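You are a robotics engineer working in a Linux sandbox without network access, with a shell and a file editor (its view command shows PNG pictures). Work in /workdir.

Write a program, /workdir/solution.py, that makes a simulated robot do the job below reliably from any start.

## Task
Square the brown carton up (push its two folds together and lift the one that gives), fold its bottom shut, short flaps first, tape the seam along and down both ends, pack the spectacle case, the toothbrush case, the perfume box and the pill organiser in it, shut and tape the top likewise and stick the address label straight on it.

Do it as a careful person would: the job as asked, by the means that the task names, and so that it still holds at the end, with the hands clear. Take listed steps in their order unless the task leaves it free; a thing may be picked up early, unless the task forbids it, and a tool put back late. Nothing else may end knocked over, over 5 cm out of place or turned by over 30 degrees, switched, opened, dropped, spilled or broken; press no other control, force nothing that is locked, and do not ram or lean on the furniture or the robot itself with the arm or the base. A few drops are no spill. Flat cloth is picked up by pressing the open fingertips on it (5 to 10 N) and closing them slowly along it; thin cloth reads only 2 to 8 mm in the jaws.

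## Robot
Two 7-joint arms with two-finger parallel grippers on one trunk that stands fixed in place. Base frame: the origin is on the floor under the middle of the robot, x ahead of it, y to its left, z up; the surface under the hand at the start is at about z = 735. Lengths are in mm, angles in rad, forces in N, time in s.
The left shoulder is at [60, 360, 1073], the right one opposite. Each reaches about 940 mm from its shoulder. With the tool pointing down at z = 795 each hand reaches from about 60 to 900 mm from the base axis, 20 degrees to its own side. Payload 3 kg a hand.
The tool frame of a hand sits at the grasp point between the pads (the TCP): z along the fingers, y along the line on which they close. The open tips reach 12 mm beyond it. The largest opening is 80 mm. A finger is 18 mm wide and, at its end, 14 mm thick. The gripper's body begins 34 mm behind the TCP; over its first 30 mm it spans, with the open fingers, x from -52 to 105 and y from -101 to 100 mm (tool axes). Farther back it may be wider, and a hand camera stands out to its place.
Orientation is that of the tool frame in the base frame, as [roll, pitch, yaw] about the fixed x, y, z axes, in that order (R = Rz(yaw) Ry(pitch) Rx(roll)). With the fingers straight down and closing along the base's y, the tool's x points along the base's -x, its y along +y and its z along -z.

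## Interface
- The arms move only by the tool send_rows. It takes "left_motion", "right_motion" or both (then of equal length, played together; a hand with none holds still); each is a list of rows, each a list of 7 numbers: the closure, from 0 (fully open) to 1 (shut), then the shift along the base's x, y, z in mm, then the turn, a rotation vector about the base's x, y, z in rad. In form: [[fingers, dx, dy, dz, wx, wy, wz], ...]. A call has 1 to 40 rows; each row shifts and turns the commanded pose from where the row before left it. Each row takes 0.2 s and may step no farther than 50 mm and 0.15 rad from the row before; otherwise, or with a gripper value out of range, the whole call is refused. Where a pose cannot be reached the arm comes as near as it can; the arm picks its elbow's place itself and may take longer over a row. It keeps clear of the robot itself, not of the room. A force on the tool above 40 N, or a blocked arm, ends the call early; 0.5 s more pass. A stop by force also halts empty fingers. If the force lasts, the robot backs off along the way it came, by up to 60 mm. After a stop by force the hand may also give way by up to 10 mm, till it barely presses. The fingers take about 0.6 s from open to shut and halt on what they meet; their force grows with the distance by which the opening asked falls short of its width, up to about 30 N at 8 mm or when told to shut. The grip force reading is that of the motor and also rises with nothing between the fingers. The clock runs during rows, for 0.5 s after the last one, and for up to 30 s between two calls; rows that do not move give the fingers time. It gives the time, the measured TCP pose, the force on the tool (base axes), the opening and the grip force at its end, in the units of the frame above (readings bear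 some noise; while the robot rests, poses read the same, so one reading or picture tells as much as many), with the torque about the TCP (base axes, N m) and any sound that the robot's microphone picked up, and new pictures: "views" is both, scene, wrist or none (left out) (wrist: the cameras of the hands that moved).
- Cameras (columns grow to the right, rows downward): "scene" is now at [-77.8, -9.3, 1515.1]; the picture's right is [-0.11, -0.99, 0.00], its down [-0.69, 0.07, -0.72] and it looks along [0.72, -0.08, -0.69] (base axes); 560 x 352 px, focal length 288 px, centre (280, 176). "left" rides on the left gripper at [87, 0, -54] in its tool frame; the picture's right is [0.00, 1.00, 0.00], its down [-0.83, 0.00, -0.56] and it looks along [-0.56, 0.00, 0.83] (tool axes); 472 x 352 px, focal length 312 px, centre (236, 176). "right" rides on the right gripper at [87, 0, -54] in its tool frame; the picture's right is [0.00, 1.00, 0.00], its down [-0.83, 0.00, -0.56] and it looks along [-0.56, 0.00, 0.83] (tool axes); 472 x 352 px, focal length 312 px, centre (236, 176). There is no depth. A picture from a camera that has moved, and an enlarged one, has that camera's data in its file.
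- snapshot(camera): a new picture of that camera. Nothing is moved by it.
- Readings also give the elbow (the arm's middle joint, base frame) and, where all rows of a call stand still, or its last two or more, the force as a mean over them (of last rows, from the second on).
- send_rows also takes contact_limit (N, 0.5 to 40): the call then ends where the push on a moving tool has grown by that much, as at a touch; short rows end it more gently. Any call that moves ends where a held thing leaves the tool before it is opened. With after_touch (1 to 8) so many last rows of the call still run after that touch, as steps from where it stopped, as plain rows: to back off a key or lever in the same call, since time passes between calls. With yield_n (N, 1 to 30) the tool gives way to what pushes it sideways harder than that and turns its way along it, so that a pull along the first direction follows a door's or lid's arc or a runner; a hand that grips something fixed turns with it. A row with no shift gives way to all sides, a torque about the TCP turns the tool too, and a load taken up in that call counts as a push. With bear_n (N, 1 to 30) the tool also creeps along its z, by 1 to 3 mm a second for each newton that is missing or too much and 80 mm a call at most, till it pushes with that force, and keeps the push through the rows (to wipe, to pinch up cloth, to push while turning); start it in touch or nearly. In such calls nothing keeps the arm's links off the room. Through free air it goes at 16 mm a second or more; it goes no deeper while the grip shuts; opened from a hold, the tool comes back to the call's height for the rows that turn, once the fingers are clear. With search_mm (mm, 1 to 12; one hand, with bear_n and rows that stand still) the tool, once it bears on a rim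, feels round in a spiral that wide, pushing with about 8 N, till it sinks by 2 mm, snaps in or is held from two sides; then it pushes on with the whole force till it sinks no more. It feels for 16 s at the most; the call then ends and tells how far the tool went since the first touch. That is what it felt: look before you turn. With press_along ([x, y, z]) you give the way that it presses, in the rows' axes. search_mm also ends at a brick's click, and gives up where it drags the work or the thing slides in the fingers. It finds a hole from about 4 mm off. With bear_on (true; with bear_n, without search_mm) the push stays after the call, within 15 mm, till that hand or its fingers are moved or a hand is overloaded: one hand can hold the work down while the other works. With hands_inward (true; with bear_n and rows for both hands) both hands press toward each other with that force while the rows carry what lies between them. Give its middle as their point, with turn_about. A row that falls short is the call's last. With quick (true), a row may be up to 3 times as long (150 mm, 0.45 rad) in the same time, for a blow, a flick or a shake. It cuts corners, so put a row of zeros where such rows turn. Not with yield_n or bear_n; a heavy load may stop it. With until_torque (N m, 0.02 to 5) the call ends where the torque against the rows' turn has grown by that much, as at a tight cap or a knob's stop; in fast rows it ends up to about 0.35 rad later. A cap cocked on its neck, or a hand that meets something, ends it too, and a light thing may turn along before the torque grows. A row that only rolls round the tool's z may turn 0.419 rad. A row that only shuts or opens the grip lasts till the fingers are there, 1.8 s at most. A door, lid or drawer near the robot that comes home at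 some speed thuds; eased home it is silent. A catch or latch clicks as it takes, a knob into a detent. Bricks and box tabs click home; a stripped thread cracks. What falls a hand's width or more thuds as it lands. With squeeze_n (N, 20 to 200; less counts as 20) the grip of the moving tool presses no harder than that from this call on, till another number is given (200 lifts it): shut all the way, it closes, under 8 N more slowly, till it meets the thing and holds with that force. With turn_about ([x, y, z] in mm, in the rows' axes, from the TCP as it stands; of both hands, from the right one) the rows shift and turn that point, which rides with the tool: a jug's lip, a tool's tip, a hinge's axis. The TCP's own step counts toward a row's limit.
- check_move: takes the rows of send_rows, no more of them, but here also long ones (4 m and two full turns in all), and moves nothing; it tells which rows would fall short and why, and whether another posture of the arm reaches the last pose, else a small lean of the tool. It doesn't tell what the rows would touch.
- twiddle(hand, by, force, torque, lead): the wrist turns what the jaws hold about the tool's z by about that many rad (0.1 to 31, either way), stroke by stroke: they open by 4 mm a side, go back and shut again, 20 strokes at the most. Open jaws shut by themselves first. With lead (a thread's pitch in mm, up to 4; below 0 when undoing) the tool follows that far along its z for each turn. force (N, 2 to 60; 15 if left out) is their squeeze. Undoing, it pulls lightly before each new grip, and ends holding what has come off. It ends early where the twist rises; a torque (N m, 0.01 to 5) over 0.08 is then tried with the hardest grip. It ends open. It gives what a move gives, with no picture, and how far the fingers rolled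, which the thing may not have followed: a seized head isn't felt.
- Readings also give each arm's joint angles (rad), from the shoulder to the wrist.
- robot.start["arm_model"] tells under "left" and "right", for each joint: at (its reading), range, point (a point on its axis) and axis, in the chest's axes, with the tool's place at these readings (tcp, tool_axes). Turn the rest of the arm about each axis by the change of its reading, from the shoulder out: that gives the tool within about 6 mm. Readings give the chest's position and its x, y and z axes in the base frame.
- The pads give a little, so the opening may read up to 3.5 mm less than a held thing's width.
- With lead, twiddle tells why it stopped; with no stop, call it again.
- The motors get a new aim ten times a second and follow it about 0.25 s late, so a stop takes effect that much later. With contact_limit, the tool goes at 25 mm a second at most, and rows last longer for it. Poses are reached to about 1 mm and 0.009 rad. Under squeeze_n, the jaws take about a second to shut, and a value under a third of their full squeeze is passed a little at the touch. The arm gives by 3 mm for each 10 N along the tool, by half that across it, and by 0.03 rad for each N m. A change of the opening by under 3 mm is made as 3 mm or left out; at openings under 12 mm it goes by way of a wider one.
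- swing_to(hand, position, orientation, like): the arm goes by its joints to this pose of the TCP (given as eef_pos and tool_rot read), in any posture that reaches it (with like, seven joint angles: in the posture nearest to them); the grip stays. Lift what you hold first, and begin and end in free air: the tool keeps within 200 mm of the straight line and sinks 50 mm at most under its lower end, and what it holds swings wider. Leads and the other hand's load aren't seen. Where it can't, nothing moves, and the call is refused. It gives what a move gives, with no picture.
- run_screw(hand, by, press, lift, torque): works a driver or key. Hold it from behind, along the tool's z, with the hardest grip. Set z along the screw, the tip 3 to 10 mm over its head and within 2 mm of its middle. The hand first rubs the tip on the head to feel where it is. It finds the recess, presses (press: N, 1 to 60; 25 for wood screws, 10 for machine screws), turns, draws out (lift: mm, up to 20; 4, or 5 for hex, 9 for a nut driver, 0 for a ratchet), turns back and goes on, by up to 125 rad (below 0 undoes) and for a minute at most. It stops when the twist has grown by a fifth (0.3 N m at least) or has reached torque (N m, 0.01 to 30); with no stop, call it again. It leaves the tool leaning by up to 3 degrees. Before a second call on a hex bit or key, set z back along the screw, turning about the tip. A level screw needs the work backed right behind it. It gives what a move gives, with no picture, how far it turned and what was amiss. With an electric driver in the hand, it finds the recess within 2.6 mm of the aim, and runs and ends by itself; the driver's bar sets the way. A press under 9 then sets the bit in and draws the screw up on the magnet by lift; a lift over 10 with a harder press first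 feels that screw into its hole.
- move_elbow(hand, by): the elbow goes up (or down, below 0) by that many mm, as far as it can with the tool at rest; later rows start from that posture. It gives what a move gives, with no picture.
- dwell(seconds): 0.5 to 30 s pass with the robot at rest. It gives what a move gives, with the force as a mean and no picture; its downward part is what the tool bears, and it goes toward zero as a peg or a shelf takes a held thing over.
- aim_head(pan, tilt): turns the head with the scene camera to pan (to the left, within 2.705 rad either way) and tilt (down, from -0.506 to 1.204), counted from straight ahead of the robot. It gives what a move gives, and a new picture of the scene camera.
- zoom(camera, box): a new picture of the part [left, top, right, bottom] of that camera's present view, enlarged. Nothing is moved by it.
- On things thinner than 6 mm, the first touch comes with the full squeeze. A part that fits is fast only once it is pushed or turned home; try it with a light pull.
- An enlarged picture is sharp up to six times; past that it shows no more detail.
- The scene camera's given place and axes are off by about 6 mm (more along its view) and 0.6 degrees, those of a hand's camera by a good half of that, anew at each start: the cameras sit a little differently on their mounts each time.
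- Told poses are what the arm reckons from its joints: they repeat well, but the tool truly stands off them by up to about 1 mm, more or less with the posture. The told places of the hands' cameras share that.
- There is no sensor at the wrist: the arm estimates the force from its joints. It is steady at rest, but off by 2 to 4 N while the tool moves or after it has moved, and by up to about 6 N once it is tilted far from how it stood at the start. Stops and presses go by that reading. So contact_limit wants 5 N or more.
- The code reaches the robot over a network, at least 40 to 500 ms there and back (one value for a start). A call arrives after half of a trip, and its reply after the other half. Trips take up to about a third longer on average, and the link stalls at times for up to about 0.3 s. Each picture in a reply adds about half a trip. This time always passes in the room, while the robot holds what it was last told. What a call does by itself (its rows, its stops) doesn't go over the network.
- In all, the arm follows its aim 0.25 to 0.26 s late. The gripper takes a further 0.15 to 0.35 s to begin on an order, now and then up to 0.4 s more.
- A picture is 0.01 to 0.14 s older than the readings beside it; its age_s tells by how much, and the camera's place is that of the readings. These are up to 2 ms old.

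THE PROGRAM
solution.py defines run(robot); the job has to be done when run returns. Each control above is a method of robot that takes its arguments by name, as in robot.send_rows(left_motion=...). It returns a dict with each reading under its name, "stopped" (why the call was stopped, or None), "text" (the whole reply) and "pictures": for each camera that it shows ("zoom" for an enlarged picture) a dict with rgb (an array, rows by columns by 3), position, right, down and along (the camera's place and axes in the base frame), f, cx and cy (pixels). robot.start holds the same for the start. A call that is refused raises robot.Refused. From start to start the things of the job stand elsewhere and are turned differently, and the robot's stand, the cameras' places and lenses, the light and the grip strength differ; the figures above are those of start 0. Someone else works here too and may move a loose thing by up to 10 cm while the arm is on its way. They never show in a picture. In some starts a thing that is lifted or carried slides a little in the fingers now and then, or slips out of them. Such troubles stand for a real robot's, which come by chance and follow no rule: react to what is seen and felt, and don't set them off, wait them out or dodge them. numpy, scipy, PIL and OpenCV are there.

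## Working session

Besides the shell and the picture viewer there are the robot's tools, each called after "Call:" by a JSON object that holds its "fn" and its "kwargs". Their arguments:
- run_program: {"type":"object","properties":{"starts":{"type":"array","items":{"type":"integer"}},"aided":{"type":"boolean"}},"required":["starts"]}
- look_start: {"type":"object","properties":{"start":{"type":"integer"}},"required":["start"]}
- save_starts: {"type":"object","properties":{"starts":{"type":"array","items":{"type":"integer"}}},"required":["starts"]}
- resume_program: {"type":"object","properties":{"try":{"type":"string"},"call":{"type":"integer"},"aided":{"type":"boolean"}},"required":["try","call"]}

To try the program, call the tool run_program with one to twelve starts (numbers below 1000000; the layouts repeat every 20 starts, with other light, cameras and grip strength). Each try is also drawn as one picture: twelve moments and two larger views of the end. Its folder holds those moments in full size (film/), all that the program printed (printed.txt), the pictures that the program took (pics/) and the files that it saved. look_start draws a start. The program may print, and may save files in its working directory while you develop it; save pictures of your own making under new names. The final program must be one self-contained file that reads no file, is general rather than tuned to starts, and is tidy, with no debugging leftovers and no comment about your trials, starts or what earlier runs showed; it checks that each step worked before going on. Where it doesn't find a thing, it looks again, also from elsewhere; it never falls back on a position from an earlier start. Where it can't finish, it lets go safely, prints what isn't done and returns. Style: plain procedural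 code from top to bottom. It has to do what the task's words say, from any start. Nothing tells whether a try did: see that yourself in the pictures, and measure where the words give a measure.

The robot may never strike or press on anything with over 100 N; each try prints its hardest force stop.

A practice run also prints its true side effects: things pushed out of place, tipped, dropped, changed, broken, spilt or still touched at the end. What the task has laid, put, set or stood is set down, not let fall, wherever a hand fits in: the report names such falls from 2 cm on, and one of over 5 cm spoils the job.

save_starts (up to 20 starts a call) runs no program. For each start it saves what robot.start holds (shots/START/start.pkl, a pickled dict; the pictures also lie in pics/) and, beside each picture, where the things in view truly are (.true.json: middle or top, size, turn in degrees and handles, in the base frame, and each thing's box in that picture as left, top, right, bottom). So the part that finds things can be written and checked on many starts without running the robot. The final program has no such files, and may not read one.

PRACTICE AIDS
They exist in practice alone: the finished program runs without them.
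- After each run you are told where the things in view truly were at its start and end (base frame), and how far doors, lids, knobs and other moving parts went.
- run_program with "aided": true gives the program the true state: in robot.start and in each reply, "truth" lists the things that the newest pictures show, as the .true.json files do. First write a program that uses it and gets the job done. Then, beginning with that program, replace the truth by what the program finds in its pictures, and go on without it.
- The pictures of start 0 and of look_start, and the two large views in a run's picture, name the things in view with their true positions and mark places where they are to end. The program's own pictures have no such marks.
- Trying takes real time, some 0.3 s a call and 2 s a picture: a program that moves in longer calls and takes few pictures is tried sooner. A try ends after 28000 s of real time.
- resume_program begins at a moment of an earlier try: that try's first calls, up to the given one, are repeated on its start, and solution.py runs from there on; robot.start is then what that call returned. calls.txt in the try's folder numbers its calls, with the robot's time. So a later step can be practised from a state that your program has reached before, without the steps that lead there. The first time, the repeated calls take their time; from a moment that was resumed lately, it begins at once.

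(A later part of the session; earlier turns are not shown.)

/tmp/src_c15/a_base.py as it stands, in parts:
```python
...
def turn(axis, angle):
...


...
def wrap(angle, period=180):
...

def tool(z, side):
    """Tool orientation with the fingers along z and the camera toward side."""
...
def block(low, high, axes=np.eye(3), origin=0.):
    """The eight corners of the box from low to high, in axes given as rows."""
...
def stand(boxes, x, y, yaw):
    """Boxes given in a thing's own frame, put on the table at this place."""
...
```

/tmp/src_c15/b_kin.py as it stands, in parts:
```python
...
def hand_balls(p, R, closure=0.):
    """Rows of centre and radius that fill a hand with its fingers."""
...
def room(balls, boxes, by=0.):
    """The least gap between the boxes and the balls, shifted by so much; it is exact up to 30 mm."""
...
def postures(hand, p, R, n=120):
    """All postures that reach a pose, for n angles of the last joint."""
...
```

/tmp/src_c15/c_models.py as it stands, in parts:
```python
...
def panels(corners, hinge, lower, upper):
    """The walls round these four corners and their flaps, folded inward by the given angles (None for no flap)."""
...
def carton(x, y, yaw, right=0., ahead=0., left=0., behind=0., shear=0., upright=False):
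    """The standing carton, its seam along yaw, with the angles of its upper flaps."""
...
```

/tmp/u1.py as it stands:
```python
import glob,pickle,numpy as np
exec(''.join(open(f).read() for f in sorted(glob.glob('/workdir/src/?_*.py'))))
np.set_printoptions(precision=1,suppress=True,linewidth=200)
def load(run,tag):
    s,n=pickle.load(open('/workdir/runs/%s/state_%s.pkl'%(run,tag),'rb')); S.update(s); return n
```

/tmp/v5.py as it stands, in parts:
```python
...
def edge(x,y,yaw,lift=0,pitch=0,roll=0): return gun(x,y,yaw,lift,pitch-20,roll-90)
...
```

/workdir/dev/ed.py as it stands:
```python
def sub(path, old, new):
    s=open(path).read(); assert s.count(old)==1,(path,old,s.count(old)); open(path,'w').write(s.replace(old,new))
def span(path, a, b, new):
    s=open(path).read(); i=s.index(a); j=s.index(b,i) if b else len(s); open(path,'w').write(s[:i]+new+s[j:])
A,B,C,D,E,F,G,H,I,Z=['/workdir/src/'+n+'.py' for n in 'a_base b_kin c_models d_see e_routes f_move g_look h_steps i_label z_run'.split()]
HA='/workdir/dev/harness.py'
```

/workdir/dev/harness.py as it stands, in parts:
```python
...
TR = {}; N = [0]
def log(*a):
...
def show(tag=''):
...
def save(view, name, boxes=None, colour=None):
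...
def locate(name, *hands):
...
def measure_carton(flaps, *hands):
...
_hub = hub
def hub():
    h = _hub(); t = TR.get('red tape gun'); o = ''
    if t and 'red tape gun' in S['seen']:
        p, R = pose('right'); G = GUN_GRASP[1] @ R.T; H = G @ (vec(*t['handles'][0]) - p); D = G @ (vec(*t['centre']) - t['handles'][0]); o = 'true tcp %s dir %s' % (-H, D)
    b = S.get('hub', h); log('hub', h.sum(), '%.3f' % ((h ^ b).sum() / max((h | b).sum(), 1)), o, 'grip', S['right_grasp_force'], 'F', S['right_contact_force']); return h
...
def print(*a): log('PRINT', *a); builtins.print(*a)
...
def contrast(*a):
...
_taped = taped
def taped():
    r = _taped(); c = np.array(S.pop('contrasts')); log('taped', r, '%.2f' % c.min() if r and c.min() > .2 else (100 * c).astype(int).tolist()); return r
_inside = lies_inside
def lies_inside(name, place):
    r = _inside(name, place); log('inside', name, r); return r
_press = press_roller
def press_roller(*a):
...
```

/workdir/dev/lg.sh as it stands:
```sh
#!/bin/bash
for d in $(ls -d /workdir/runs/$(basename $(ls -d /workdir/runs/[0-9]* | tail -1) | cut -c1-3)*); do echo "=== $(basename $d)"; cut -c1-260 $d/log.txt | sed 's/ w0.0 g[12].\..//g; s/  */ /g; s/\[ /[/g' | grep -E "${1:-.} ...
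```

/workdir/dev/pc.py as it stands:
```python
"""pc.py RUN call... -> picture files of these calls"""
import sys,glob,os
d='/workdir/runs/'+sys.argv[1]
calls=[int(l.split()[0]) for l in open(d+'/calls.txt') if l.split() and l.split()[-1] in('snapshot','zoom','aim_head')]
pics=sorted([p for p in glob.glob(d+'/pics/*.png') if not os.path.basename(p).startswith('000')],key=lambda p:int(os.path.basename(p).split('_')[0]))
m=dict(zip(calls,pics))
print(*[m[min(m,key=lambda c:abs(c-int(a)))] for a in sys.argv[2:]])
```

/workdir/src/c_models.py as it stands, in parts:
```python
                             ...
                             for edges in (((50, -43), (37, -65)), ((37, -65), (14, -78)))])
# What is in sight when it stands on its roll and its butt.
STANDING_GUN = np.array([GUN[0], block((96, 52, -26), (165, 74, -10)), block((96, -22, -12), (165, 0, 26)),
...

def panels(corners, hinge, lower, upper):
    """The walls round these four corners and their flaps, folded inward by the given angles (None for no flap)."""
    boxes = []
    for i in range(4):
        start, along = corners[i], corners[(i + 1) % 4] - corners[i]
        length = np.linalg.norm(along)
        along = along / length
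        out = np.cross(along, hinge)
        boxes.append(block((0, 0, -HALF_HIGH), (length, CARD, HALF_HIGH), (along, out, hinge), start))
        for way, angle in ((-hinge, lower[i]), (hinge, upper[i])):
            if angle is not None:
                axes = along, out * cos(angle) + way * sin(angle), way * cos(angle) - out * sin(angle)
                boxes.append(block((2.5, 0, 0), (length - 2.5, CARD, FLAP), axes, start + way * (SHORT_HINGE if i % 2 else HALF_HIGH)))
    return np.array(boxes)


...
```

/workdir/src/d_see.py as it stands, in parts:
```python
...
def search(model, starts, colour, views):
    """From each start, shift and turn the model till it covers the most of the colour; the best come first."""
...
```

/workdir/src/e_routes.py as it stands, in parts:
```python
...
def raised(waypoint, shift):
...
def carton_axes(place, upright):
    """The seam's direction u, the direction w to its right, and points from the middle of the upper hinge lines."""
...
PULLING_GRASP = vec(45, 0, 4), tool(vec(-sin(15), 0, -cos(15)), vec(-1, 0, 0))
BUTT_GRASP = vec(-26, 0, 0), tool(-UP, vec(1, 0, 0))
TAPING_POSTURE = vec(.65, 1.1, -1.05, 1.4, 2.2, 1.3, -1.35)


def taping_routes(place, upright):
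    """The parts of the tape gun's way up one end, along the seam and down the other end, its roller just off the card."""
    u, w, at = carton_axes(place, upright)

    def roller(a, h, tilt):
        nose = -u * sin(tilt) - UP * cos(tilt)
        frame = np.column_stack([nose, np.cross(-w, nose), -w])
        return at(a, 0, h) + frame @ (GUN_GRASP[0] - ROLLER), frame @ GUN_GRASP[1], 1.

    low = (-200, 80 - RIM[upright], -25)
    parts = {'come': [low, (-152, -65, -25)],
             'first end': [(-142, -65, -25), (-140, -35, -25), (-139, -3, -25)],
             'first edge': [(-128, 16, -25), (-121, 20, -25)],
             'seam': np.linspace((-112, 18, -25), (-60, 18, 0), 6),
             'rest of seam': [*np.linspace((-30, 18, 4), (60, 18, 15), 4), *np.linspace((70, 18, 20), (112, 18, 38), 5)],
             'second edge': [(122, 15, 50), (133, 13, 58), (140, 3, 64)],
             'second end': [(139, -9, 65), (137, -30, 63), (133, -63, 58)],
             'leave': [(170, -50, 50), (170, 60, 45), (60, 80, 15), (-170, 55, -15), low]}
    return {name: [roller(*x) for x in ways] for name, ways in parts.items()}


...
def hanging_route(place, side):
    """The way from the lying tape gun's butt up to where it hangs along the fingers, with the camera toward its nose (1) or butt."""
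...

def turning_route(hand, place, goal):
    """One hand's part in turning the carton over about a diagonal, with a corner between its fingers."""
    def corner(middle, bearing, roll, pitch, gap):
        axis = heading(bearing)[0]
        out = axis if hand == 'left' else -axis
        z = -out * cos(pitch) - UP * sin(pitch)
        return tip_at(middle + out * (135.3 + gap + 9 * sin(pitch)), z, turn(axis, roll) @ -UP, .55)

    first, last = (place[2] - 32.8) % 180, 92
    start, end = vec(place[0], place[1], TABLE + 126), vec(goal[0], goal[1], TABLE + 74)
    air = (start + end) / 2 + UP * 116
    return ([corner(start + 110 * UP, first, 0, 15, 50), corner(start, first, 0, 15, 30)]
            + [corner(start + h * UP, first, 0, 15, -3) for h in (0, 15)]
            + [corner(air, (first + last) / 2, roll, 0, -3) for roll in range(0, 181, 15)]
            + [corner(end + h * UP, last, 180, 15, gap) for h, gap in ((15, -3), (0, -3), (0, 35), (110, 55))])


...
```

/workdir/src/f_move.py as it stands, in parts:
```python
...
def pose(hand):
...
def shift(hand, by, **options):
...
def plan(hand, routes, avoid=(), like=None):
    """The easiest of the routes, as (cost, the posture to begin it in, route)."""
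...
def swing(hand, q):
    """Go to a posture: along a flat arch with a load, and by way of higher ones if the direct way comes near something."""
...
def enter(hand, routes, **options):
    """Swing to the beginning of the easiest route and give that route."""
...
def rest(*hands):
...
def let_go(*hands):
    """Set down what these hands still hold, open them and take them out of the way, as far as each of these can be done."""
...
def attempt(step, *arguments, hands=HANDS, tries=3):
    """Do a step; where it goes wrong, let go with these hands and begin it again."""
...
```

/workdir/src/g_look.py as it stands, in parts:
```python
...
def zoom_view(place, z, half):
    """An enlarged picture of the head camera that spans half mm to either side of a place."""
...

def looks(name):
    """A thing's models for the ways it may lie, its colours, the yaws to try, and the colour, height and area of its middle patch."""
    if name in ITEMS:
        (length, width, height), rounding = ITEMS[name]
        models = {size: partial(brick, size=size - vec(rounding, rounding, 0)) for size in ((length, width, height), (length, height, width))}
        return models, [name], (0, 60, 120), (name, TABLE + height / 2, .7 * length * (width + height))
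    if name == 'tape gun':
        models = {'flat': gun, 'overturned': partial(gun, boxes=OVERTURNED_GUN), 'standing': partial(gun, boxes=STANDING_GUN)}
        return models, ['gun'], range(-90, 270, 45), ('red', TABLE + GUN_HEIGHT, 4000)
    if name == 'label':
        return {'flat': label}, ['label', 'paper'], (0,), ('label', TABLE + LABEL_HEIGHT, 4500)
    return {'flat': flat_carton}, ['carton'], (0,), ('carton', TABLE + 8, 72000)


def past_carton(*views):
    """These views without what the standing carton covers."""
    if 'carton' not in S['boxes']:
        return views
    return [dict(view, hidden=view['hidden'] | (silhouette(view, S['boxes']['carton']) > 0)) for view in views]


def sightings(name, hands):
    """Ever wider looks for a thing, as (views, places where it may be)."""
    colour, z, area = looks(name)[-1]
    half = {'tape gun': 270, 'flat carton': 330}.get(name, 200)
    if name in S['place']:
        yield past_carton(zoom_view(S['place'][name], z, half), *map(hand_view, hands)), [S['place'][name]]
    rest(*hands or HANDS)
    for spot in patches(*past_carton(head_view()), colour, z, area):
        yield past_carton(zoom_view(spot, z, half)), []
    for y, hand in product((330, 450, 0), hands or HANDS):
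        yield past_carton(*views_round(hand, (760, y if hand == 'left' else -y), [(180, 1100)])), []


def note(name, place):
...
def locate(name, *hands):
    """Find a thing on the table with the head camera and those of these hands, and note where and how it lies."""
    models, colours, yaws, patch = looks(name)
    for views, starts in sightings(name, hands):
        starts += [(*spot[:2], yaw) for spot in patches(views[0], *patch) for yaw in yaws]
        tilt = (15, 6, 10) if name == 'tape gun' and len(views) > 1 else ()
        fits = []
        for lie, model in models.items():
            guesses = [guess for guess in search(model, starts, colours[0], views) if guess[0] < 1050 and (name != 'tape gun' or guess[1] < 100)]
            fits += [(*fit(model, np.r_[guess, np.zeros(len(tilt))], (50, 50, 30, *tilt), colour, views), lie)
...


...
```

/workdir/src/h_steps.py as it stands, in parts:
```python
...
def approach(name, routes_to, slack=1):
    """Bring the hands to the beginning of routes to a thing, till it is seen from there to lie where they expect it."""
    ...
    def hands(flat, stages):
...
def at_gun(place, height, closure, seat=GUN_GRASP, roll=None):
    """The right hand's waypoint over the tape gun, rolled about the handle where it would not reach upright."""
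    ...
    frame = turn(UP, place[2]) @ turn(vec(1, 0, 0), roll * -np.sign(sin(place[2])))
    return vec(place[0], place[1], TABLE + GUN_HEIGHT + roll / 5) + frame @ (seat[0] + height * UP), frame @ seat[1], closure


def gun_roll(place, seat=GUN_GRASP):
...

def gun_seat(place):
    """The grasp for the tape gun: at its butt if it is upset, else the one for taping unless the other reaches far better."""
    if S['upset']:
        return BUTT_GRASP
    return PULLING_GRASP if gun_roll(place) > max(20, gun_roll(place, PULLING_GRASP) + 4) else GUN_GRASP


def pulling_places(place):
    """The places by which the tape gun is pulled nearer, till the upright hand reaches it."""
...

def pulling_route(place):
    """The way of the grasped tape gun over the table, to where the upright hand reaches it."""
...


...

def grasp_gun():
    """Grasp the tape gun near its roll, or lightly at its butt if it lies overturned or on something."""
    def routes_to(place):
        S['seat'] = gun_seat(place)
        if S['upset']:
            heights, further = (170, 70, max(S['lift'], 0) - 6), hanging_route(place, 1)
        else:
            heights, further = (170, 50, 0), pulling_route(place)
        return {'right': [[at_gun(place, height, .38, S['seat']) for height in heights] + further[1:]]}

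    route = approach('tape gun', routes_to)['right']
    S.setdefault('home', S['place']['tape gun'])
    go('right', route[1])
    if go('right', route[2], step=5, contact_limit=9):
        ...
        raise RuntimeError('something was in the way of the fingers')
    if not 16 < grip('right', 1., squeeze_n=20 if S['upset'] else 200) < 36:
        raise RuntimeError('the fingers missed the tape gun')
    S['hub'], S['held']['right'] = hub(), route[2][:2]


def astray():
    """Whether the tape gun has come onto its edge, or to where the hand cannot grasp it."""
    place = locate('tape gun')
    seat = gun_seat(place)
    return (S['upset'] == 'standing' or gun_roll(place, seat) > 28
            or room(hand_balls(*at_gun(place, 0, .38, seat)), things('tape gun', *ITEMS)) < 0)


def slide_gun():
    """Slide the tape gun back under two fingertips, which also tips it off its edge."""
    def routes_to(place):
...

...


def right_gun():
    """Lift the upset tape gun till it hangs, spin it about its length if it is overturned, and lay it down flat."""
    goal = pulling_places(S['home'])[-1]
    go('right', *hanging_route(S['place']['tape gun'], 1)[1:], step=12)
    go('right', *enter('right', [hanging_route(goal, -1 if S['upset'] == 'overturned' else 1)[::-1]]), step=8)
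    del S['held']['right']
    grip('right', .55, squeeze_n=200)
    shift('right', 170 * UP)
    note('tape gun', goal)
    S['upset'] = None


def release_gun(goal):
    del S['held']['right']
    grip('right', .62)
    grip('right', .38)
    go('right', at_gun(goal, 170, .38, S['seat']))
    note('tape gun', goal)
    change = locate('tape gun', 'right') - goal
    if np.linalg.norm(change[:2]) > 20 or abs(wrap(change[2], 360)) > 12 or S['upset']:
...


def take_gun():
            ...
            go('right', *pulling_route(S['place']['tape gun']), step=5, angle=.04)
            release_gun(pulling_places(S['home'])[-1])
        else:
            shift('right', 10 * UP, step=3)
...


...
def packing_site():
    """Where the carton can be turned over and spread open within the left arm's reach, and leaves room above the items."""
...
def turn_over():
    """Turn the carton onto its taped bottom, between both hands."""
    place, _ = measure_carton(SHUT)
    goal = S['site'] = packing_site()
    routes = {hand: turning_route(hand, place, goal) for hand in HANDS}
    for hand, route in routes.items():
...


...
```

View /workdir/m.png

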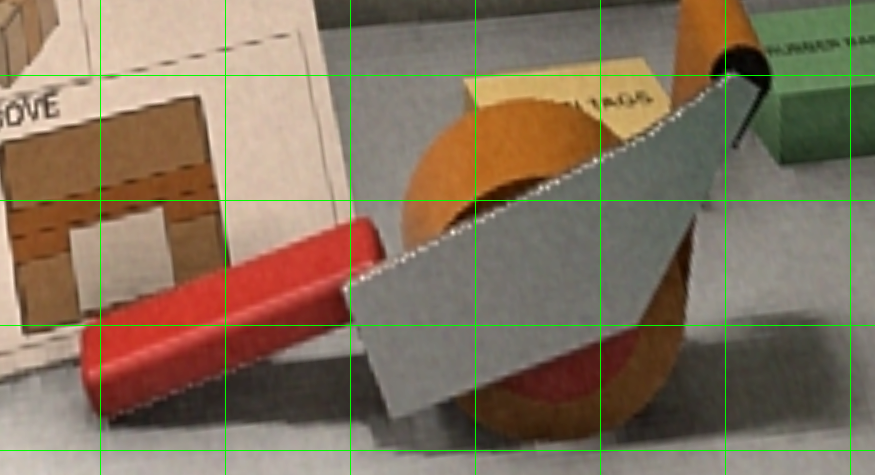

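```bash
cd /workdir && cat > dev/pr.py <<'EOF'
import sys,glob,re,numpy as np
u=np.array([-.59,.81,0])
for pre in sys.argv[1:]:
  for d in sorted(glob.glob('/workdir/runs/%s*/log.txt'%pre)):
    out=[];F0=None;k=0
    for l in open(d):
        if '] hub' in l and ' F ' in l: F0=np.array(eval(l.split(' F ')[-1]));k=0
        m=re.search(r'press (\S+) in (\d+) .* F (.*)',l)
        if m and F0 is not None:
            F=np.array(eval(m[3]))-F0; out.append('%s%s/%s:%.1f'%('| ' if k==0 else '',m[1],m[2],F@[-u,[0,0,1],u][k%3])); k+=1
        if 'taped False' in l: out.append('FALSE')
    if out: print(d.split('/')[-2],*out)
EOF
python3 dev/pr.py 109 110 111 112 113 121; grep -n "TAPING_POSTURE =" /tmp/src_c14/*; grep -n "'come'" /tmp/src_c14/e*; grep -n "'leave'" /tmp/src_c14/e*
```

```text
109_start51 | 18.4/7:4.4 9.2/4:3.8 20.9/7:5.3 | 13.7/4:3.4 10.6/4:3.5 17.7/7:5.2 FALSE | 14.0/5:5.0 10.2/4:5.3 22.1/7:4.8
109_start55 | 11.4/3:5.5 8.9/4:6.9 15.7/5:7.3 | 10.9/3:5.8 12.8/5:7.0 15.7/5:8.2
109_start56 | 15.3/4:3.9 8.4/4:5.9 11.5/5:8.9 | 10.3/3:6.5 11.8/4:5.9 13.1/4:7.6
109_start57 | 11.5/4:5.5 9.6/4:5.4 13.8/5:4.7 | 10.4/3:4.7 11.3/4:8.2 14.3/5:8.3
109_start60 | 10.9/3:5.2 9.9/4:6.0 11.6/3:5.4 | 12.0/3:5.4 11.3/4:7.0 13.8/5:5.1
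109_start61 | 11.7/3:4.7 11.0/4:8.0 13.3/5:3.1 | 10.1/3:6.5 13.3/5:7.1 15.6/5:3.0
109_start62 | 15.0/6:5.3 7.6/3:7.4 10.5/4:6.5 | 12.3/4:5.9 10.0/4:5.3 13.3/6:5.3
109_start63 | 13.5/4:5.1 12.7/5:7.7 14.5/5:7.2 | 12.0/3:4.5 12.6/5:6.7 12.5/4:6.2
110_start40 | 13.4/4:6.2 10.8/4:4.7 11.6/3:7.3
110_start51 | 17.2/7:3.5 10.0/5:5.2 19.3/7:4.0
111_start51 | 12.6/4:5.5 9.4/4:5.7 22.0/7:5.7 FALSE | 12.7/4:5.1 9.7/4:5.1 21.9/7:4.4 FALSE | 16.8/7:4.4 8.2/4:4.8 18.7/7:3.6
111_start64 | 7.7/3:7.0 8.9/4:5.0 17.2/7:3.8
111_start65 | 13.8/4:2.8 10.5/4:7.8 14.9/7:5.7
111_start67 | 12.0/3:4.8 11.9/4:5.9 14.5/5:5.6
112_start51 | 12.5/4:5.5 10.1/4:6.1 25.2/14:3.8
113_start51 | 15.8/6:6.0 7.8/3:3.9 18.3/14:4.1
121_start69 | 8.8/3:6.8 8.0/3:5.7 11.6/4:7.1
121_start70 | 12.0/3:4.3 10.2/4:8.9 12.4/4:8.6 | 10.4/3:5.7 11.2/4:6.4 14.5/4:8.8
121_start73 | 13.0/4:5.8 7.6/3:8.3 10.7/4:5.3 | 10.0/4:6.0 8.0/3:5.1 16.8/7:8.0
121_start74 | 13.5/4:6.2 9.7/4:7.1 13.0/4:7.9 | 9.7/3:4.9 10.0/4:6.0 13.2/4:9.1
121_start75 | 15.8/7:4.3 11.3/6:8.6 21.8/7:4.5 | 10.8/4:3.0 10.4/4:6.6 19.7/7:5.6 FALSE | 11.2/4:5.4 9.6/4:4.8 18.3/7:5.5 FALSE | 13.5/6:5.2 10.8/4:3.7 17.8/7:6.6
121_start76 | 10.5/3:3.6 8.9/4:10.2 14.3/5:9.8 | 10.5/3:6.0 10.9/4:7.2 11.5/3:9.9
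121_start78 | 11.7/3:4.3 7.1/3:5.0 11.5/4:5.2 | 8.9/3:4.9 10.0/4:6.7 15.4/5:6.1
121_start79 | 12.7/5:5.2 14.0/7:8.6 21.9/7:4.3 FALSE | 20.1/7:5.0 7.3/3:8.2 18.6/7:7.5
/tmp/src_c14/e_routes.py:159:TAPING_POSTURE = vec(1.35, .75, -1.5, 1.8, 1.86, .91, -1.52)
171:    parts = {'come': [(-160, 130, -10), (-160, 70, -25), (-152, -65, -25)],
178:             'leave': [(170, -50, 50), (170, 60, 45), (60, 80, 15), (-160, 130, -10)]}
```

```bash
cd /workdir && sed -n '196,208p' runs/121_start69/calls.txt | tr '\n' ';'; ls runs/121_start69/film | tr '\n' ' '; grep -n "mark 6\|mark 7" runs/121_start76/log.txt; sed -n '184,196p' runs/121_start76/calls.txt | tr '\n' ';'; cat > /tmp/x.py <<'EOF'

def extra_step():
    global move
    m0 = move
    def move(*a, **k):
        try: return m0(*a, **k)
        finally:
            save(zoom_view(vec(680, -10), 880, 380), 'turn%d' % N[0]); t = TR['brown carton']; show(str((t['centre'], t.get('tilt'))))
    turn_over()
EOF
python3 dev/build.py 121_start69 6 0 0 /tmp/x.py
```

```text
196 465.5 s send_rows;197 466.1 s zoom;198 469.2 s send_rows;199 471.9 s send_rows;200 475.3 s send_rows;201 481.1 s send_rows;202 484.7 s send_rows;203 486.6 s send_rows;204 488.0 s send_rows;205 489.1 s send_rows;206 491.1 s send_rows;207 492.9 s send_rows;208 494.0 s send_rows;00_0s.png 01_20s.png 02_43s.png 03_58s.png 04_84s.png 05_113s.png 06_152s.png 07_196s.png 08_247s.png 09_328s.png 10_414s.png 11_508s.png 43:[179] == mark 6 t=362
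48:[196] == mark 7 t=403
184 375.4 s send_rows;185 375.6 s zoom;186 378.4 s send_rows;187 380.9 s send_rows;188 384.0 s send_rows;189 389.5 s send_rows;190 392.8 s send_rows;191 394.5 s send_rows;192 396.2 s send_rows;193 397.7 s send_rows;194 400.9 s swing_to;195 403.8 s swing_to;196 403.9 s zoom;resume 121_start69 call 191
```

Call:
{"fn": "resume_program", "kwargs": {"try": "121_start69", "call": 191, "aided": true}}

```text
start 69: the program ran to its end; ended at 506 s after 27 calls; force stops 0; side effects: none; picture: runs/122_start69/film.png
truly, at the start (base frame, mm): spectacle case middle [595.0, 297.0, 752.0], turned -89.0 degrees; brown carton inside top [692.0, 53.0, 823.0], turned -90.0 degrees; toothbrush case middle [692.0, -372.0, 748.0], turned -92.0 degrees; perfume box middle [735.0, 301.0, 753.0], turned 102.0 degrees; pill organiser middle [617.0, -357.0, 746.0], turned -93.0 degrees; address label middle [837.0, 313.0, 810.0], turned -90.0 degrees; brown carton back bottom flap middle [643.0, -117.0, 747.0], turned to 0.0 degrees (shut 90.0, open 0.0); brown carton back wall middle [737.0, -117.0, 747.0], turned to 178.0 degrees (shut 90.0, open 0.0); brown carton back top flap middle [831.0, -117.0, 747.0], turned to 0.0 degrees (shut 90.0, open 0.0); brown carton front bottom flap middle [643.0, 53.0, 737.0], turned to 0.0 degrees (shut 90.0, open 0.0); brown carton left bottom flap middle [647.0, 88.0, 744.0], turned to 0.0 degrees (shut 90.0, open 0.0); brown carton left wall middle [737.0, 88.0, 744.0], turned to 2.0 degrees (shut 90.0, open 0.0); red tape gun middle [846.0, -396.0, 764.0], turned -80.0 degrees; brown carton front top flap middle [831.0, 53.0, 737.0], turned to 0.0 degrees (shut 90.0, open 0.0)
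truly, at the end (base frame, mm): brown carton middle [751.0, -57.0, 787.0], turned -122.0 degrees; spectacle case middle [595.0, 297.0, 752.0], turned -89.0 degrees; toothbrush case middle [692.0, -372.0, 748.0], turned -92.0 degrees; perfume box middle [735.0, 301.0, 753.0], turned 102.0 degrees; pill organiser middle [617.0, -357.0, 746.0], turned -93.0 degrees; address label middle [837.0, 313.0, 810.0], turned -90.0 degrees
truly, parts that move: brown carton back bottom flap turns from 90 (shut) to 0 (open) degrees: 0 at the start, -0.3 to 90.3 on the way, 90.2 at the end; brown carton back wall turns from 90 (shut) to 0 (open) degrees: 178 at the start, 50.5 to 178 on the way, 90.2 at the end; brown carton back top flap turns from 90 (shut) to 0 (open) degrees: 0 at the start, -0.2 to 2.9 on the way, 0.8 at the end; brown carton front bottom flap turns from 90 (shut) to 0 (open) degrees: 0 at the start, -1.5 to 90.3 on the way, 90.2 at the end; brown carton left bottom flap turns from 90 (shut) to 0 (open) degrees: 0 at the start, 0 to 98.7 on the way, 89.9 at the end; brown carton left wall turns from 90 (shut) to 0 (open) degrees: 2 at the start, 2 to 129.5 on the way, 89.8 at the end; brown carton front top flap turns from 90 (shut) to 0 (open) degrees: 0 at the start, -0.1 to 2.5 on the way, 0.2 at the end; brown carton left top flap turns from 90 (shut) to 0 (open) degrees: 0 at the start, 0 to 0 on the way, -0 at the end
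```

```bash
cd /workdir && cut -c1-190 runs/122_start69/log.txt | sed 's/  */ /g'; python3 dev/mont.py 3 .6 $(ls runs/122_start69/turn*.png | sed -n '4,6p')
```

```text
[192] carton [686.7 -6.5 134.1 93.7 90. 84.8 90.7 0.9] err [-1.7 0.2 0.1] [0.87] 
[195] ([626.0, -67.0, 871.0], 90) l p[647.6 188.8 973.9] F[-0.2 -2.3 0.4] w35.9 g0.1 r p[ 434.1 -359.7 1329. ] F[ 2.3 -0.2 1.7] w80.1 g0.1 3.52 times; it has an f, cx and cy of its own
[198] ([626.0, -67.0, 871.0], 90) l p[647.6 188.8 973.9] F[ 0. -2.3 1. ] w35.9 g0.0 r p[ 725.6 -201.9 974.2] F[ 2.3 -1.1 -3.4] w36.1 g0.1 3.52 times; it has an f, cx and cy of its own
[199] carton [686.4 -6.5 134.1 91.6 90. 84.3 90. 1. ] err [-2. 0.2 0.1] [0.88] ba=90.3 fr=90.2 le=90
[201] ([626.0, -67.0, 871.0], 90) l p[652.5 169.5 864.1] F[ 0. -0.7 -0.7] w35.9 g0.1 r p[ 721.4 -181.8 864.2] F[ 2.8 -0.8 -0.8] w36.1 g0.0 3.52 times; it has an f, cx and cy of its own
[203] ([625.0, -68.0, 871.0], 90) l p[658. 139.2 864.5] F[-1.6 5.2 0.7] w36.1 g0.0 r p[ 716.2 -153.6 864.7] F[ 3.5 -8. -2.9] w36.1 g0.0 3.52 times; it has an f, cx and cy of its own
[205] ([615.0, -64.0, 961.0], 90) l p[665. 137.5 950.4] F[-0.4 2.6 0.7] w36.1 g0.8 r p[ 698.3 -155.8 950.5] F[ 4.4 -6. -4. ] w36.3 g1.0 3.52 times; it has an f, cx and cy of its own
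[207] ([759.0, -47.0, 941.0], 90) l p[664.1 137.4 950.9] F[-2. 4.3 -0.3] w36.3 g1.2 r p[ 697.6 -155.3 950.5] F[ 3.4 -5.6 -2.4] w36.3 g1.8 3.52 times; it has an f, cx and cy of its own
[209] ([750.0, -54.0, 814.0], 90) l p[669.7 139.3 827.7] F[-1.7 4.5 0.7] w36.3 g1.7 r p[ 680.4 -158.6 827.9] F[ 2.1 -7.9 -0.7] w36.3 g1.7 3.52 times; it has an f, cx and cy of its own
[211] ([750.0, -54.0, 799.0], 90) l p[669.9 139.2 812. ] F[0. 3.6 1.1] w36.3 g1.4 r p[ 680.7 -158.4 812.5] F[ 2. -6.6 -1.4] w36.3 g1.9 3.52 times; it has an f, cx and cy of its own
[213] ([751.0, -57.0, 787.0], 90) l p[667.8 174. 812.7] F[-2.8 -2.4 1.5] w35.9 g0.1 r p[ 681.7 -193.7 812.9] F[ 1.9 1. -1.8] w36.1 g0.0 3.52 times; it has an f, cx and cy of its own
[215] ([751.0, -57.0, 787.0], 90) l p[667.5 193.2 923.4] F[-0.7 -1.7 1.9] w35.9 g0.0 r p[ 682.1 -213.8 922.1] F[ 2.8 -0.3 -0.5] w36.1 g0.1 3.52 times; it has an f, cx and cy of its own
[218] carton [676.6 -10.3 57.4 0.7 1. 0.4 -0.3 -1.2] err [-0.9 0.7 -0.6] [0.96] 
```

View /workdir/m.png

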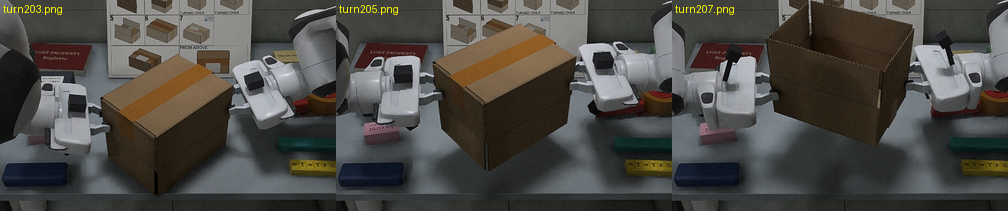

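```bash
cd /workdir && cat > /tmp/p.py <<'EOF'
exec(open('/workdir/dev/ed.py').read())
# turn over
sub(H,'''def taped():
    """Whether there is tape, which is redder than the card, all along the seam and well down both ends."""
    place = S['place']['carton']
    u, w, at = carton_axes(place, S['upright'])
    contrasts = [contrast(zoom_view(place, at(0, 0, 0)[2], 220), [(a, 3) for a in range(-110, 111, 10)])]
''','''def seam_contrast():
    return contrast(zoom_view(S['place']['carton'], TABLE + RIM[S['upright']], 220), [(a, 3) for a in range(-110, 111, 10)])


def taped():
    """Whether there is tape, which is redder than the card, all along the seam and well down both ends."""
    u, w, at = carton_axes(S['place']['carton'], S['upright'])
    contrasts = [seam_contrast()]
''')
sub(H,'''    place, _ = measure_carton(SHUT)
    goal = S['site'] = packing_site()
''','''    place, _ = measure_carton(OPEN if S['upright'] else SHUT)
    if S['upright'] or np.median(seam_contrast()) < .4:
        S['upright'] = True
        return measure_carton(OPEN)
    goal = S['site'] = packing_site()
''')
sub(H,'"""Turn the carton onto its taped bottom, between both hands."""','"""Turn the carton onto its taped bottom between both hands, unless it stands so already."""')
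# first end
sub(E,"'first end': [(-142, -65, -25), (-140, -35, -25), (-139, -3, -25)],","'first end': [(-142, -65, -25), (-139, -65, -25), (-137.5, -35, -25), (-137, -3, -25)],")
# standing gun
span(C,'# What is in sight when it stands','def panels(','''# When it stands on its roll and its butt: all of it, and what is in sight from the side of its plate.
STANDING_GUNS = [np.array(boxes) @ (turn(vec(0, 1, 0), -20) @ turn(vec(1, 0, 0), -90)).T + 2 * UP for boxes in (
    GUN, [GUN[0], block((96, 52, -26), (165, 74, -10)), block((96, -22, -12), (165, 0, 26)), block((224, -45, -12), (248, -21, 25))])]


''')
span(G,'def looks(','def past_carton(','''def looks(name):
    """A thing's ways to lie with their models, its colours, the yaws to try, and the colour, height and area of its middle patch."""
    if name in ITEMS:
        (length, width, height), rounding = ITEMS[name]
        models = [(size, partial(brick, size=size - vec(rounding, rounding, 0))) for size in ((length, width, height), (length, height, width))]
        return models, [name], (0, 60, 120), (name, TABLE + height / 2, .7 * length * (width + height))
    if name == 'tape gun':
        lies = zip(('flat', 'overturned', 'standing', 'standing'), (GUN, OVERTURNED_GUN, *STANDING_GUNS))
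        return [(lie, partial(gun, boxes=boxes)) for lie, boxes in lies], ['gun'], range(-90, 270, 45), ('red', TABLE + GUN_HEIGHT, 4000)
    if name == 'label':
        return [('flat', label)], ['label', 'paper'], (0,), ('label', TABLE + LABEL_HEIGHT, 4500)
    return [('flat', flat_carton)], ['carton'], (0,), ('carton', TABLE + 8, 72000)


''')
sub(G,"for lie, model in models.items():","for lie, model in models:")
sub(E,"BUTT_GRASP = vec(-26, 0, 0), tool(-UP, vec(1, 0, 0))\n","BUTT_GRASP = vec(-26, 0, 0), tool(-UP, vec(1, 0, 0))\nROLL_GRASP = vec(118, -1, 58), tool(vec(sin(4), 0, -cos(4)), vec(-1, 0, 0))\n")
sub(E,'''def turning_route(''','''def tipping_route(goal):
    """The way down of the tape gun that is held across its roll, tilted so far that it will come to lie flat at goal."""
    frame = turn(UP, goal[2] + 20) @ turn(vec(1, 0, 0), 48)
    down = stand([(113, 75, 0)], *goal)[0] + frame @ vec(-14, 28, 88), frame @ ROLL_GRASP[1], 1.
    return [raised(down, 70 * UP), down]


def turning_route(''')
sub(H,'''    return vec(place[0], place[1], TABLE + GUN_HEIGHT + roll / 5) + frame @ (seat[0] + height * UP), frame @ seat[1], closure''',
'''    return stand(seat[0] + UP * (GUN_HEIGHT + roll / 5), *place) + height * frame[:, 2], frame @ seat[1], closure''')
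span(H,'def gun_seat(','    return PULLING_GRASP if','''def gun_seat(place):
    """The grasp for the way the tape gun lies; when it lies flat, the one for taping unless the other reaches far better."""
    if S['upset']:
        return ROLL_GRASP if S['upset'] == 'standing' else BUTT_GRASP
''')
span(H,'def grasp_gun(','    route = approach(','''def grasp_gun():
    """Grasp the tape gun; at its butt only lightly, so that it can swing."""
    def routes_to(place):
        S['seat'] = gun_seat(place)
        if S['seat'] is ROLL_GRASP:
            return {'right': [[at_gun(place, height, 0., ROLL_GRASP) for height in (150, 60, 0)]]}
        if S['seat'] is BUTT_GRASP:
            heights, further = (170, 70, max(S['lift'], 0) - 6), hanging_route(place, 1)
        else:
            heights, further = (170, 50, 0), pulling_route(place)
        return {'right': [[at_gun(place, height, .38, S['seat']) for height in heights] + further[1:]]}

''')
sub(H,'''    if not 16 < grip('right', 1., squeeze_n=20 if S['upset'] else 200) < 36:
''','''    width = grip('right', 1., squeeze_n=20 if S['seat'] is BUTT_GRASP else 200)
    if abs(width - (56 if S['seat'] is ROLL_GRASP else 26)) > 10:
''')
span(H,'def right_gun(','def release_gun(','''def right_gun():
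    """Lay the upset tape gun flat. From its butt it is lifted till it hangs, and spun about its length if it is overturned."""
    goal = pulling_places(S['home'])[-1]
    if S['seat'] is ROLL_GRASP:
        shift('right', vec(-30, 0, 60), step=8)
        go('right', *enter('right', [tipping_route(goal)]), step=5, contact_limit=10)
        closure = 0.
    else:
        go('right', *hanging_route(S['place']['tape gun'], 1)[1:], step=12)
        go('right', *enter('right', [hanging_route(goal, -1 if S['upset'] == 'overturned' else 1)[::-1]]), step=8)
        closure = .55
    del S['held']['right']
    grip('right', closure, squeeze_n=200)
    shift('right', -170 * S['aim']['right'][1][:, 2], step=10)
    note('tape gun', goal)
    S['upset'] = None


''')
EOF
python3 /tmp/p.py; cat > /tmp/x.py <<'EOF'

_grip = grip
def grip(hand, closure, **k):
    w = _grip(hand, closure, **k); log('grip', closure, w, S['right_eef_pos']); save(zoom_view(vec(850, -450), 760, 330), 'g%d' % N[0]); return w
def extra_step():
    S.update(S['robot'].start); S['aim'] = {h: pose(h) for h in HANDS}; S['home'] = S['place']['tape gun']; S['held'] = {}
    let_go('right'); attempt(roll_strip, hands=['right'], tries=2)
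EOF
python3 dev/build.py 121_start79 13 0 0 /tmp/x.py
```

```text
resume 121_start79 call 483
```

Call:
{"fn": "resume_program", "kwargs": {"try": "121_start79", "call": 520, "aided": true}}

```text
start 79: the program ran to its end; ended at 1084 s after 14 calls; force stops 1, the hardest at 40 N; side effects: none; picture: runs/123_start79/film.png
truly, at the start (base frame, mm): brown carton middle [722.0, -76.0, 737.0], turned -96.0 degrees; spectacle case middle [617.0, 146.0, 752.0], turned -92.0 degrees; brown carton inside top [678.0, -71.0, 823.0], turned -96.0 degrees; toothbrush case middle [732.0, -461.0, 748.0], turned -107.0 degrees; perfume box middle [752.0, 290.0, 753.0], turned -64.0 degrees; pill organiser middle [619.0, -421.0, 746.0], turned 76.0 degrees; address label middle [878.0, 208.0, 810.0], turned -106.0 degrees; brown carton back bottom flap middle [612.0, -235.0, 747.0], turned to 0.0 degrees (shut 90.0, open 0.0); brown carton back wall middle [705.0, -245.0, 747.0], turned to 178.0 degrees (shut 90.0, open 0.0); brown carton left bottom flap middle [637.0, -32.0, 744.0], turned to 0.0 degrees (shut 90.0, open 0.0); brown carton front bottom flap middle [629.0, -66.0, 737.0], turned to 0.0 degrees (shut 90.0, open 0.0); brown carton left wall middle [726.0, -41.0, 744.0], turned to 2.0 degrees (shut 90.0, open 0.0); brown carton back top flap middle [799.0, -254.0, 747.0], turned to 0.0 degrees (shut 90.0, open 0.0); brown carton left top flap middle [815.0, -50.0, 744.0], turned to 0.0 degrees (shut 90.0, open 0.0); label feeder middle [903.0, 201.0, 772.0], turned -106.0 degrees; brown carton front top flap middle [816.0, -85.0, 737.0], turned to 0.0 degrees (shut 90.0, open 0.0)
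truly, at the end (base frame, mm): brown carton middle [772.0, -20.0, 787.0], turned -64.0 degrees; spectacle case middle [736.0, -54.0, 759.0], turned -63.0 degrees; brown carton inside top [694.0, -58.0, 743.0], turned -64.0 degrees; perfume box middle [656.0, -90.0, 759.0], turned -63.0 degrees; address label middle [878.0, 208.0, 810.0], turned -106.0 degrees
truly, parts that move: brown carton back bottom flap turns from 90 (shut) to 0 (open) degrees: 0 at the start, 0 to 90.3 on the way, 90 at the end; brown carton back wall turns from 90 (shut) to 0 (open) degrees: 178 at the start, 50.5 to 178 on the way, 90.2 at the end; brown carton left bottom flap turns from 90 (shut) to 0 (open) degrees: 0 at the start, 0 to 98.5 on the way, 89.7 at the end; brown carton front bottom flap turns from 90 (shut) to 0 (open) degrees: 0 at the start, -1.5 to 90.3 on the way, 90 at the end; brown carton left wall turns from 90 (shut) to 0 (open) degrees: 2 at the start, 2 to 129.5 on the way, 89.8 at the end; brown carton back top flap turns from 90 (shut) to 0 (open) degrees: 0 at the start, -70.8 to 90.3 on the way, 87.3 at the end; brown carton left top flap turns from 90 (shut) to 0 (open) degrees: 0 at the start, 0 to 95.8 on the way, 89.6 at the end; brown carton front top flap turns from 90 (shut) to 0 (open) degrees: 0 at the start, -68.5 to 90.3 on the way, 86.8 at the end
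Trying again, because out of the reach of the right arm
```

```bash
cd /workdir && dev/lg.sh | cut -c1-210; python3 dev/mont.py 4 .6 runs/123*/g[0-9]*.png
```

```text
=== 123_start79
[484] grip 0.0 79.5 [849.6, -412.9, 1004.0]
[494] tape gun [959.7 -348. 155.3] err [0.7 -2. 0.3] [0.48, 0.48, 0.14, 0.16, 0.27, 0.27, 0.24, 0.27, 0.48, 0.48, 0.2, 0.23, 0.34, 0.32, 0.25, 0.16, 0.54, 0.54, 0.2, 0.2, 0.29, 0.3, 0.37, 0.37] None [] 0.0 0
[494] PRINT Trying again, because out of the reach of the right arm
[495] grip 0.0 79.5 [434.0, -359.5, 1329.1]
[497] tape gun [959.3 -347.8 155.4] err [0.3 -1.8 0.4] [0.5, 0.5, 0.23, 0.23, 0.3, 0.28, 0.35, 0.35] None [] 0.0 0
[497] FAILED RuntimeError('out of the reach of the right arm') [('extra_step', 1999), ('attempt', 966), ('roll_strip', 1603), ('take_gun', 1553), ('grasp_gun', 1480), ('approach', 1149), ('enter', 906)]
[497] l p[433.9 360. 1329.8] F[-0.6 0.4 0.1] w80.0 g0.0 r p[434. -359.5 1329.1] F[0.4 -1.1 1.5] w79.5 g0.0 6.07 times; it has an f, cx and cy of its own
```

```bash
cd /workdir && cat > /tmp/t.py <<'EOF'
exec(open('/tmp/u1.py').read())
for f in sorted(glob.glob('runs/121_start79/f[45]*.pkl'))[-8:]:
    d=pickle.load(open(f,'rb')); t=d['TR']; print(f[-8:],t['brown carton']['centre'],t['brown carton']['yaw'],t['red tape gun']['handles'][0],t['red tape gun']['yaw'])
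load('121_start79',13); S['home']=S['place']['tape gun']; S['upset']=None
p=vec(959.3,-347.8,155.4); S['seat']=gun_seat(p); print(S['seat'][0],gun_roll(p),gun_roll(p,PULLING_GRASP))
r=[at_gun(p,h,.38,S['seat']) for h in (170,50,0)]
print([len(postures('right',*w[:2])) for w in r],plan('right',[r])[:2]); pr=pulling_route(p)
for k in range(1,len(pr),3): print(k,pr[k][0],plan('right',[r+pr[1:k+1]])[:2])
EOF
python3 /tmp/t.py; P="$(python3 dev/pc.py 121_start79 483 524) runs/123_start79/f497_0.png runs/123_start79/g495.png"; python3 dev/mont.py 2 1 $P
```

```text
f459.pkl [758.0, -42.0, 787.0] -54.0 [867.0, -425.0, 764.0] -96.0
f476.pkl [757.0, -48.0, 787.0] -54.0 [867.0, -425.0, 764.0] -96.0
f483.pkl [757.0, -48.0, 787.0] -54.0 [867.0, -425.0, 764.0] -96.0
f487.pkl [757.0, -48.0, 787.0] -54.0 [867.0, -425.0, 764.0] -96.0
f497.pkl [757.0, -48.0, 787.0] -54.0 [836.0, -426.0, 764.0] -96.0
f502.pkl [757.0, -48.0, 787.0] -54.0 [836.0, -426.0, 764.0] -96.0
f544.pkl [777.0, -2.0, 787.0] -63.0 [957.0, -538.0, 767.0] 127.0
f548.pkl [777.0, -2.0, 787.0] -63.0 [957.0, -538.0, 767.0] 127.0
[45.  0.  4.] 40 24
[37, 25, 15] (np.float64(1.3824187709828637), array([-0.3,  0.9,  0.3,  1.2,  0.1,  0.7, -2.9]))
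1 [ 911.6 -335.9  772. ] (np.float64(1.4174738458941176), array([-0.3,  0.9,  0.3,  1.2,  0.1,  0.7, -2.9]))
4 [ 893.  -356.8  768. ] (np.float64(1.4848691176161974), array([-0.3,  0.9,  0.3,  1.2,  0.1,  0.7, -2.9]))
7 [ 877.1 -378.   768. ] (np.float64(1.4770358519275433), array([-0.3,  0.9,  0.3,  1.2,  0.1,  0.7, -2.9]))
10 [ 863.9 -398.7  768. ] (np.float64(2.2941111956444207), array([-0.5,  1. ,  0.7,  1.2, -0.4,  0.7, -2.6]))
13 [ 853.2 -418.5  768. ] (np.float64(8.277356017911849), array([-0.7,  1.2,  1. ,  1.2, -0.8,  0.8, -2.5]))
16 [ 844.8 -436.6  768. ] (np.float64(31.548053927275046), array([-0.7,  1.2,  1. ,  1.2, -0.8,  0.8, -2.5]))
19 [ 838.  -452.6  768. ] (np.float64(70.61919187590993), array([-0.7,  1.2,  1. ,  1.2, -0.8,  0.8, -2.5]))
22 [ 832.4 -466.1  768. ] (np.float64(120.24340092101517), array([-0.7,  1.3,  1.1,  1.2, -1. ,  0.9, -2.4]))Traceback (most recent call last):
  File "/workdir/dev/mont.py", line 14, in <module>
    mont(sys.argv[3:],'/workdir/m.png',int(sys.argv[1]),float(sys.argv[2]))
    ~~~~^^^^^^^^^^^^^^^^^^^^^^^^^^^^^^^^^^^^^^^^^^^^^^^^^^^^^^^^^^^^^^^^^^^
  File "/workdir/dev/mont.py", line 4, in mont
    ims=[Image.open(f).convert('RGB') for f in files]
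         ~~~~~~~~~~^^^
    fp = builtins.open(filename, "rb")
FileNotFoundError: [Errno 2] No such file or directory: 'runs/123_start79/g495.png'
```

View /workdir/m.png

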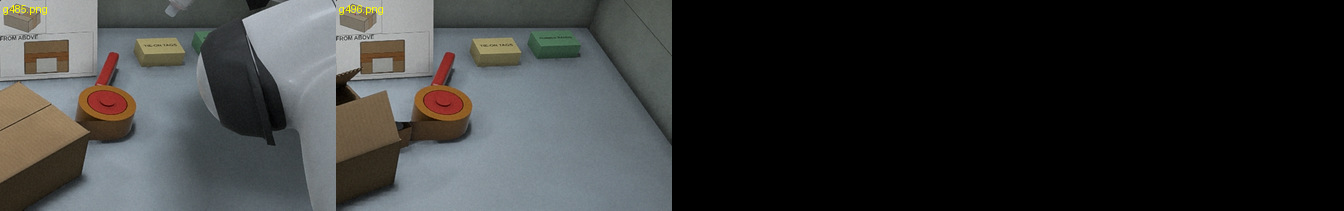

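```bash
cd /workdir && cat > /tmp/p.py <<'EOF'
exec(open('/workdir/dev/ed.py').read())
sub(G,'''    rest(*hands or HANDS)
''','''    hands = hands or (['right'] if name == 'tape gun' else HANDS)
    rest(*hands)
''')
sub(G,"product((330, 450, 0), hands or HANDS)","product((330, 450, 0), hands)")
span(H,'def pulling_route(','def hub():','''def pulling_goal(place):
    """Where one pull is to bring the tape gun: to where the upright hand reaches it, turned toward the way it first lay."""
    goal = pulling_places(S.get('home', place))[-1] if gun_roll(place) else place
    return vec(*goal[:2], place[2] + np.clip(wrap(goal[2] - place[2], 360), -60, 60))


def pulling_route(place):
    goal = pulling_goal(place)
    return [at_gun(stage, 0, 1., S['seat']) for stage in np.linspace(place, goal, int(np.linalg.norm(goal - place) / 8) + 2)]


''')
sub(H,"            release_gun(pulling_places(S['home'])[-1])\n","            release_gun(pulling_goal(S['place']['tape gun']))\n")
span(H,'def astray():','def slide_gun():','''def astray():
    """Whether the tape gun has come to where the hand cannot grasp it. It may also have pushed the carton."""
    measure_carton(SHUT)
    place = locate('tape gun')
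    seat = gun_seat(place)
    return gun_roll(place, seat) > 28 or room(hand_balls(*at_gun(place, 0, .38, seat)), S['boxes']['carton']) < 0


''')
sub(H,'"""Slide the tape gun back under two fingertips, which also tips it off its edge."""','"""Slide the tape gun back under two fingertips."""')
EOF
python3 /tmp/p.py; python3 dev/build.py 121_start79 13 0 0 /tmp/x.py
```

```text
resume 121_start79 call 483
```

Call:
{"fn": "resume_program", "kwargs": {"try": "121_start79", "call": 520, "aided": true}}

```text
start 79: the program ran to its end; ended at 1164 s after 49 calls; force stops 0; side effects: lp carton back top is still touched; lp carton front top is still touched; picture: runs/124_start79/film.png
truly, at the start (base frame, mm): brown carton middle [722.0, -76.0, 737.0], turned -96.0 degrees; spectacle case middle [617.0, 146.0, 752.0], turned -92.0 degrees; brown carton inside top [678.0, -71.0, 823.0], turned -96.0 degrees; toothbrush case middle [732.0, -461.0, 748.0], turned -107.0 degrees; perfume box middle [752.0, 290.0, 753.0], turned -64.0 degrees; pill organiser middle [619.0, -421.0, 746.0], turned 76.0 degrees; address label middle [878.0, 208.0, 810.0], turned -106.0 degrees; brown carton back bottom flap middle [612.0, -235.0, 747.0], turned to 0.0 degrees (shut 90.0, open 0.0); brown carton back wall middle [705.0, -245.0, 747.0], turned to 178.0 degrees (shut 90.0, open 0.0); brown carton left bottom flap middle [637.0, -32.0, 744.0], turned to 0.0 degrees (shut 90.0, open 0.0); brown carton front bottom flap middle [629.0, -66.0, 737.0], turned to 0.0 degrees (shut 90.0, open 0.0); brown carton left wall middle [726.0, -41.0, 744.0], turned to 2.0 degrees (shut 90.0, open 0.0); brown carton back top flap middle [799.0, -254.0, 747.0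], turned to 0.0 degrees (shut 90.0, open 0.0); brown carton left top flap middle [815.0, -50.0, 744.0], turned to 0.0 degrees (shut 90.0, open 0.0); label feeder middle [903.0, 201.0, 772.0], turned -106.0 degrees; brown carton front top flap middle [816.0, -85.0, 737.0], turned to 0.0 degrees (shut 90.0, open 0.0)
truly, at the end (base frame, mm): address label middle [878.0, 208.0, 810.0], turned -106.0 degrees; brown carton left top flap middle [641.0, -37.0, 835.0], turned to 89.1 degrees (shut 90.0, open 0.0); brown carton front top flap middle [723.0, -74.0, 847.0], turned to 78.4 degrees (shut 90.0, open 0.0); brown carton back top flap middle [652.0, -127.0, 846.0], turned to 80.0 degrees (shut 90.0, open 0.0); brown carton left wall middle [615.0, -3.0, 787.0], turned to 89.8 degrees (shut 90.0, open 0.0); brown carton back wall middle [618.0, -152.0, 787.0], turned to 90.2 degrees (shut 90.0, open 0.0); brown carton right top flap middle [734.0, -164.0, 835.0], turned to 89.2 degrees (shut 90.0, open 0.0); red tape gun middle [764.0, -466.0, 764.0], turned -153.0 degrees; pack of tie-on tags middle [1052.0, -482.0, 752.0], turned -87.0 degrees; label feeder middle [903.0, 201.0, 772.0], turned -106.0 degrees; leaflet middle [1059.0, -117.0, 868.0], turned -85.0 degrees; pack of rubber bands middle [1082.0, -622.0, 752.0], turned -87.0 degrees
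truly, parts that move: brown carton back bottom flap turns from 90 (shut) to 0 (open) degrees: 0 at the start, 0 to 0 on the way, 0 at the end; brown carton back wall turns from 90 (shut) to 0 (open) degrees: 178 at the start, 90.1 to 178 on the way, 90.2 at the end; brown carton left bottom flap turns from 90 (shut) to 0 (open) degrees: 0 at the start, 0 to 0 on the way, 0 at the end; brown carton front bottom flap turns from 90 (shut) to 0 (open) degrees: 0 at the start, 0 to 0 on the way, 0 at the end; brown carton left wall turns from 90 (shut) to 0 (open) degrees: 2 at the start, 2 to 89.9 on the way, 89.8 at the end; brown carton back top flap turns from 90 (shut) to 0 (open) degrees: 0 at the start, 0 to 87.5 on the way, 80 at the end; brown carton left top flap turns from 90 (shut) to 0 (open) degrees: 0 at the start, 0 to 89.6 on the way, 89.1 at the end; brown carton front top flap turns from 90 (shut) to 0 (open) degrees: 0 at the start, 0 to 87 on the way, 78.4 at the end
Trying again, because a move was stopped: stopped in row 23 (right hand): the arm was blocked; the commanded pose is now the measured one
While letting go, a move was stopped: stopped in row 2 (right hand): the arm was blocked (forearm on something outside); the commanded pose is now the measured one
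While letting go, a move was stopped: stopped in row 2 (right hand): the arm was blocked; the commanded pose is now the measured one
```

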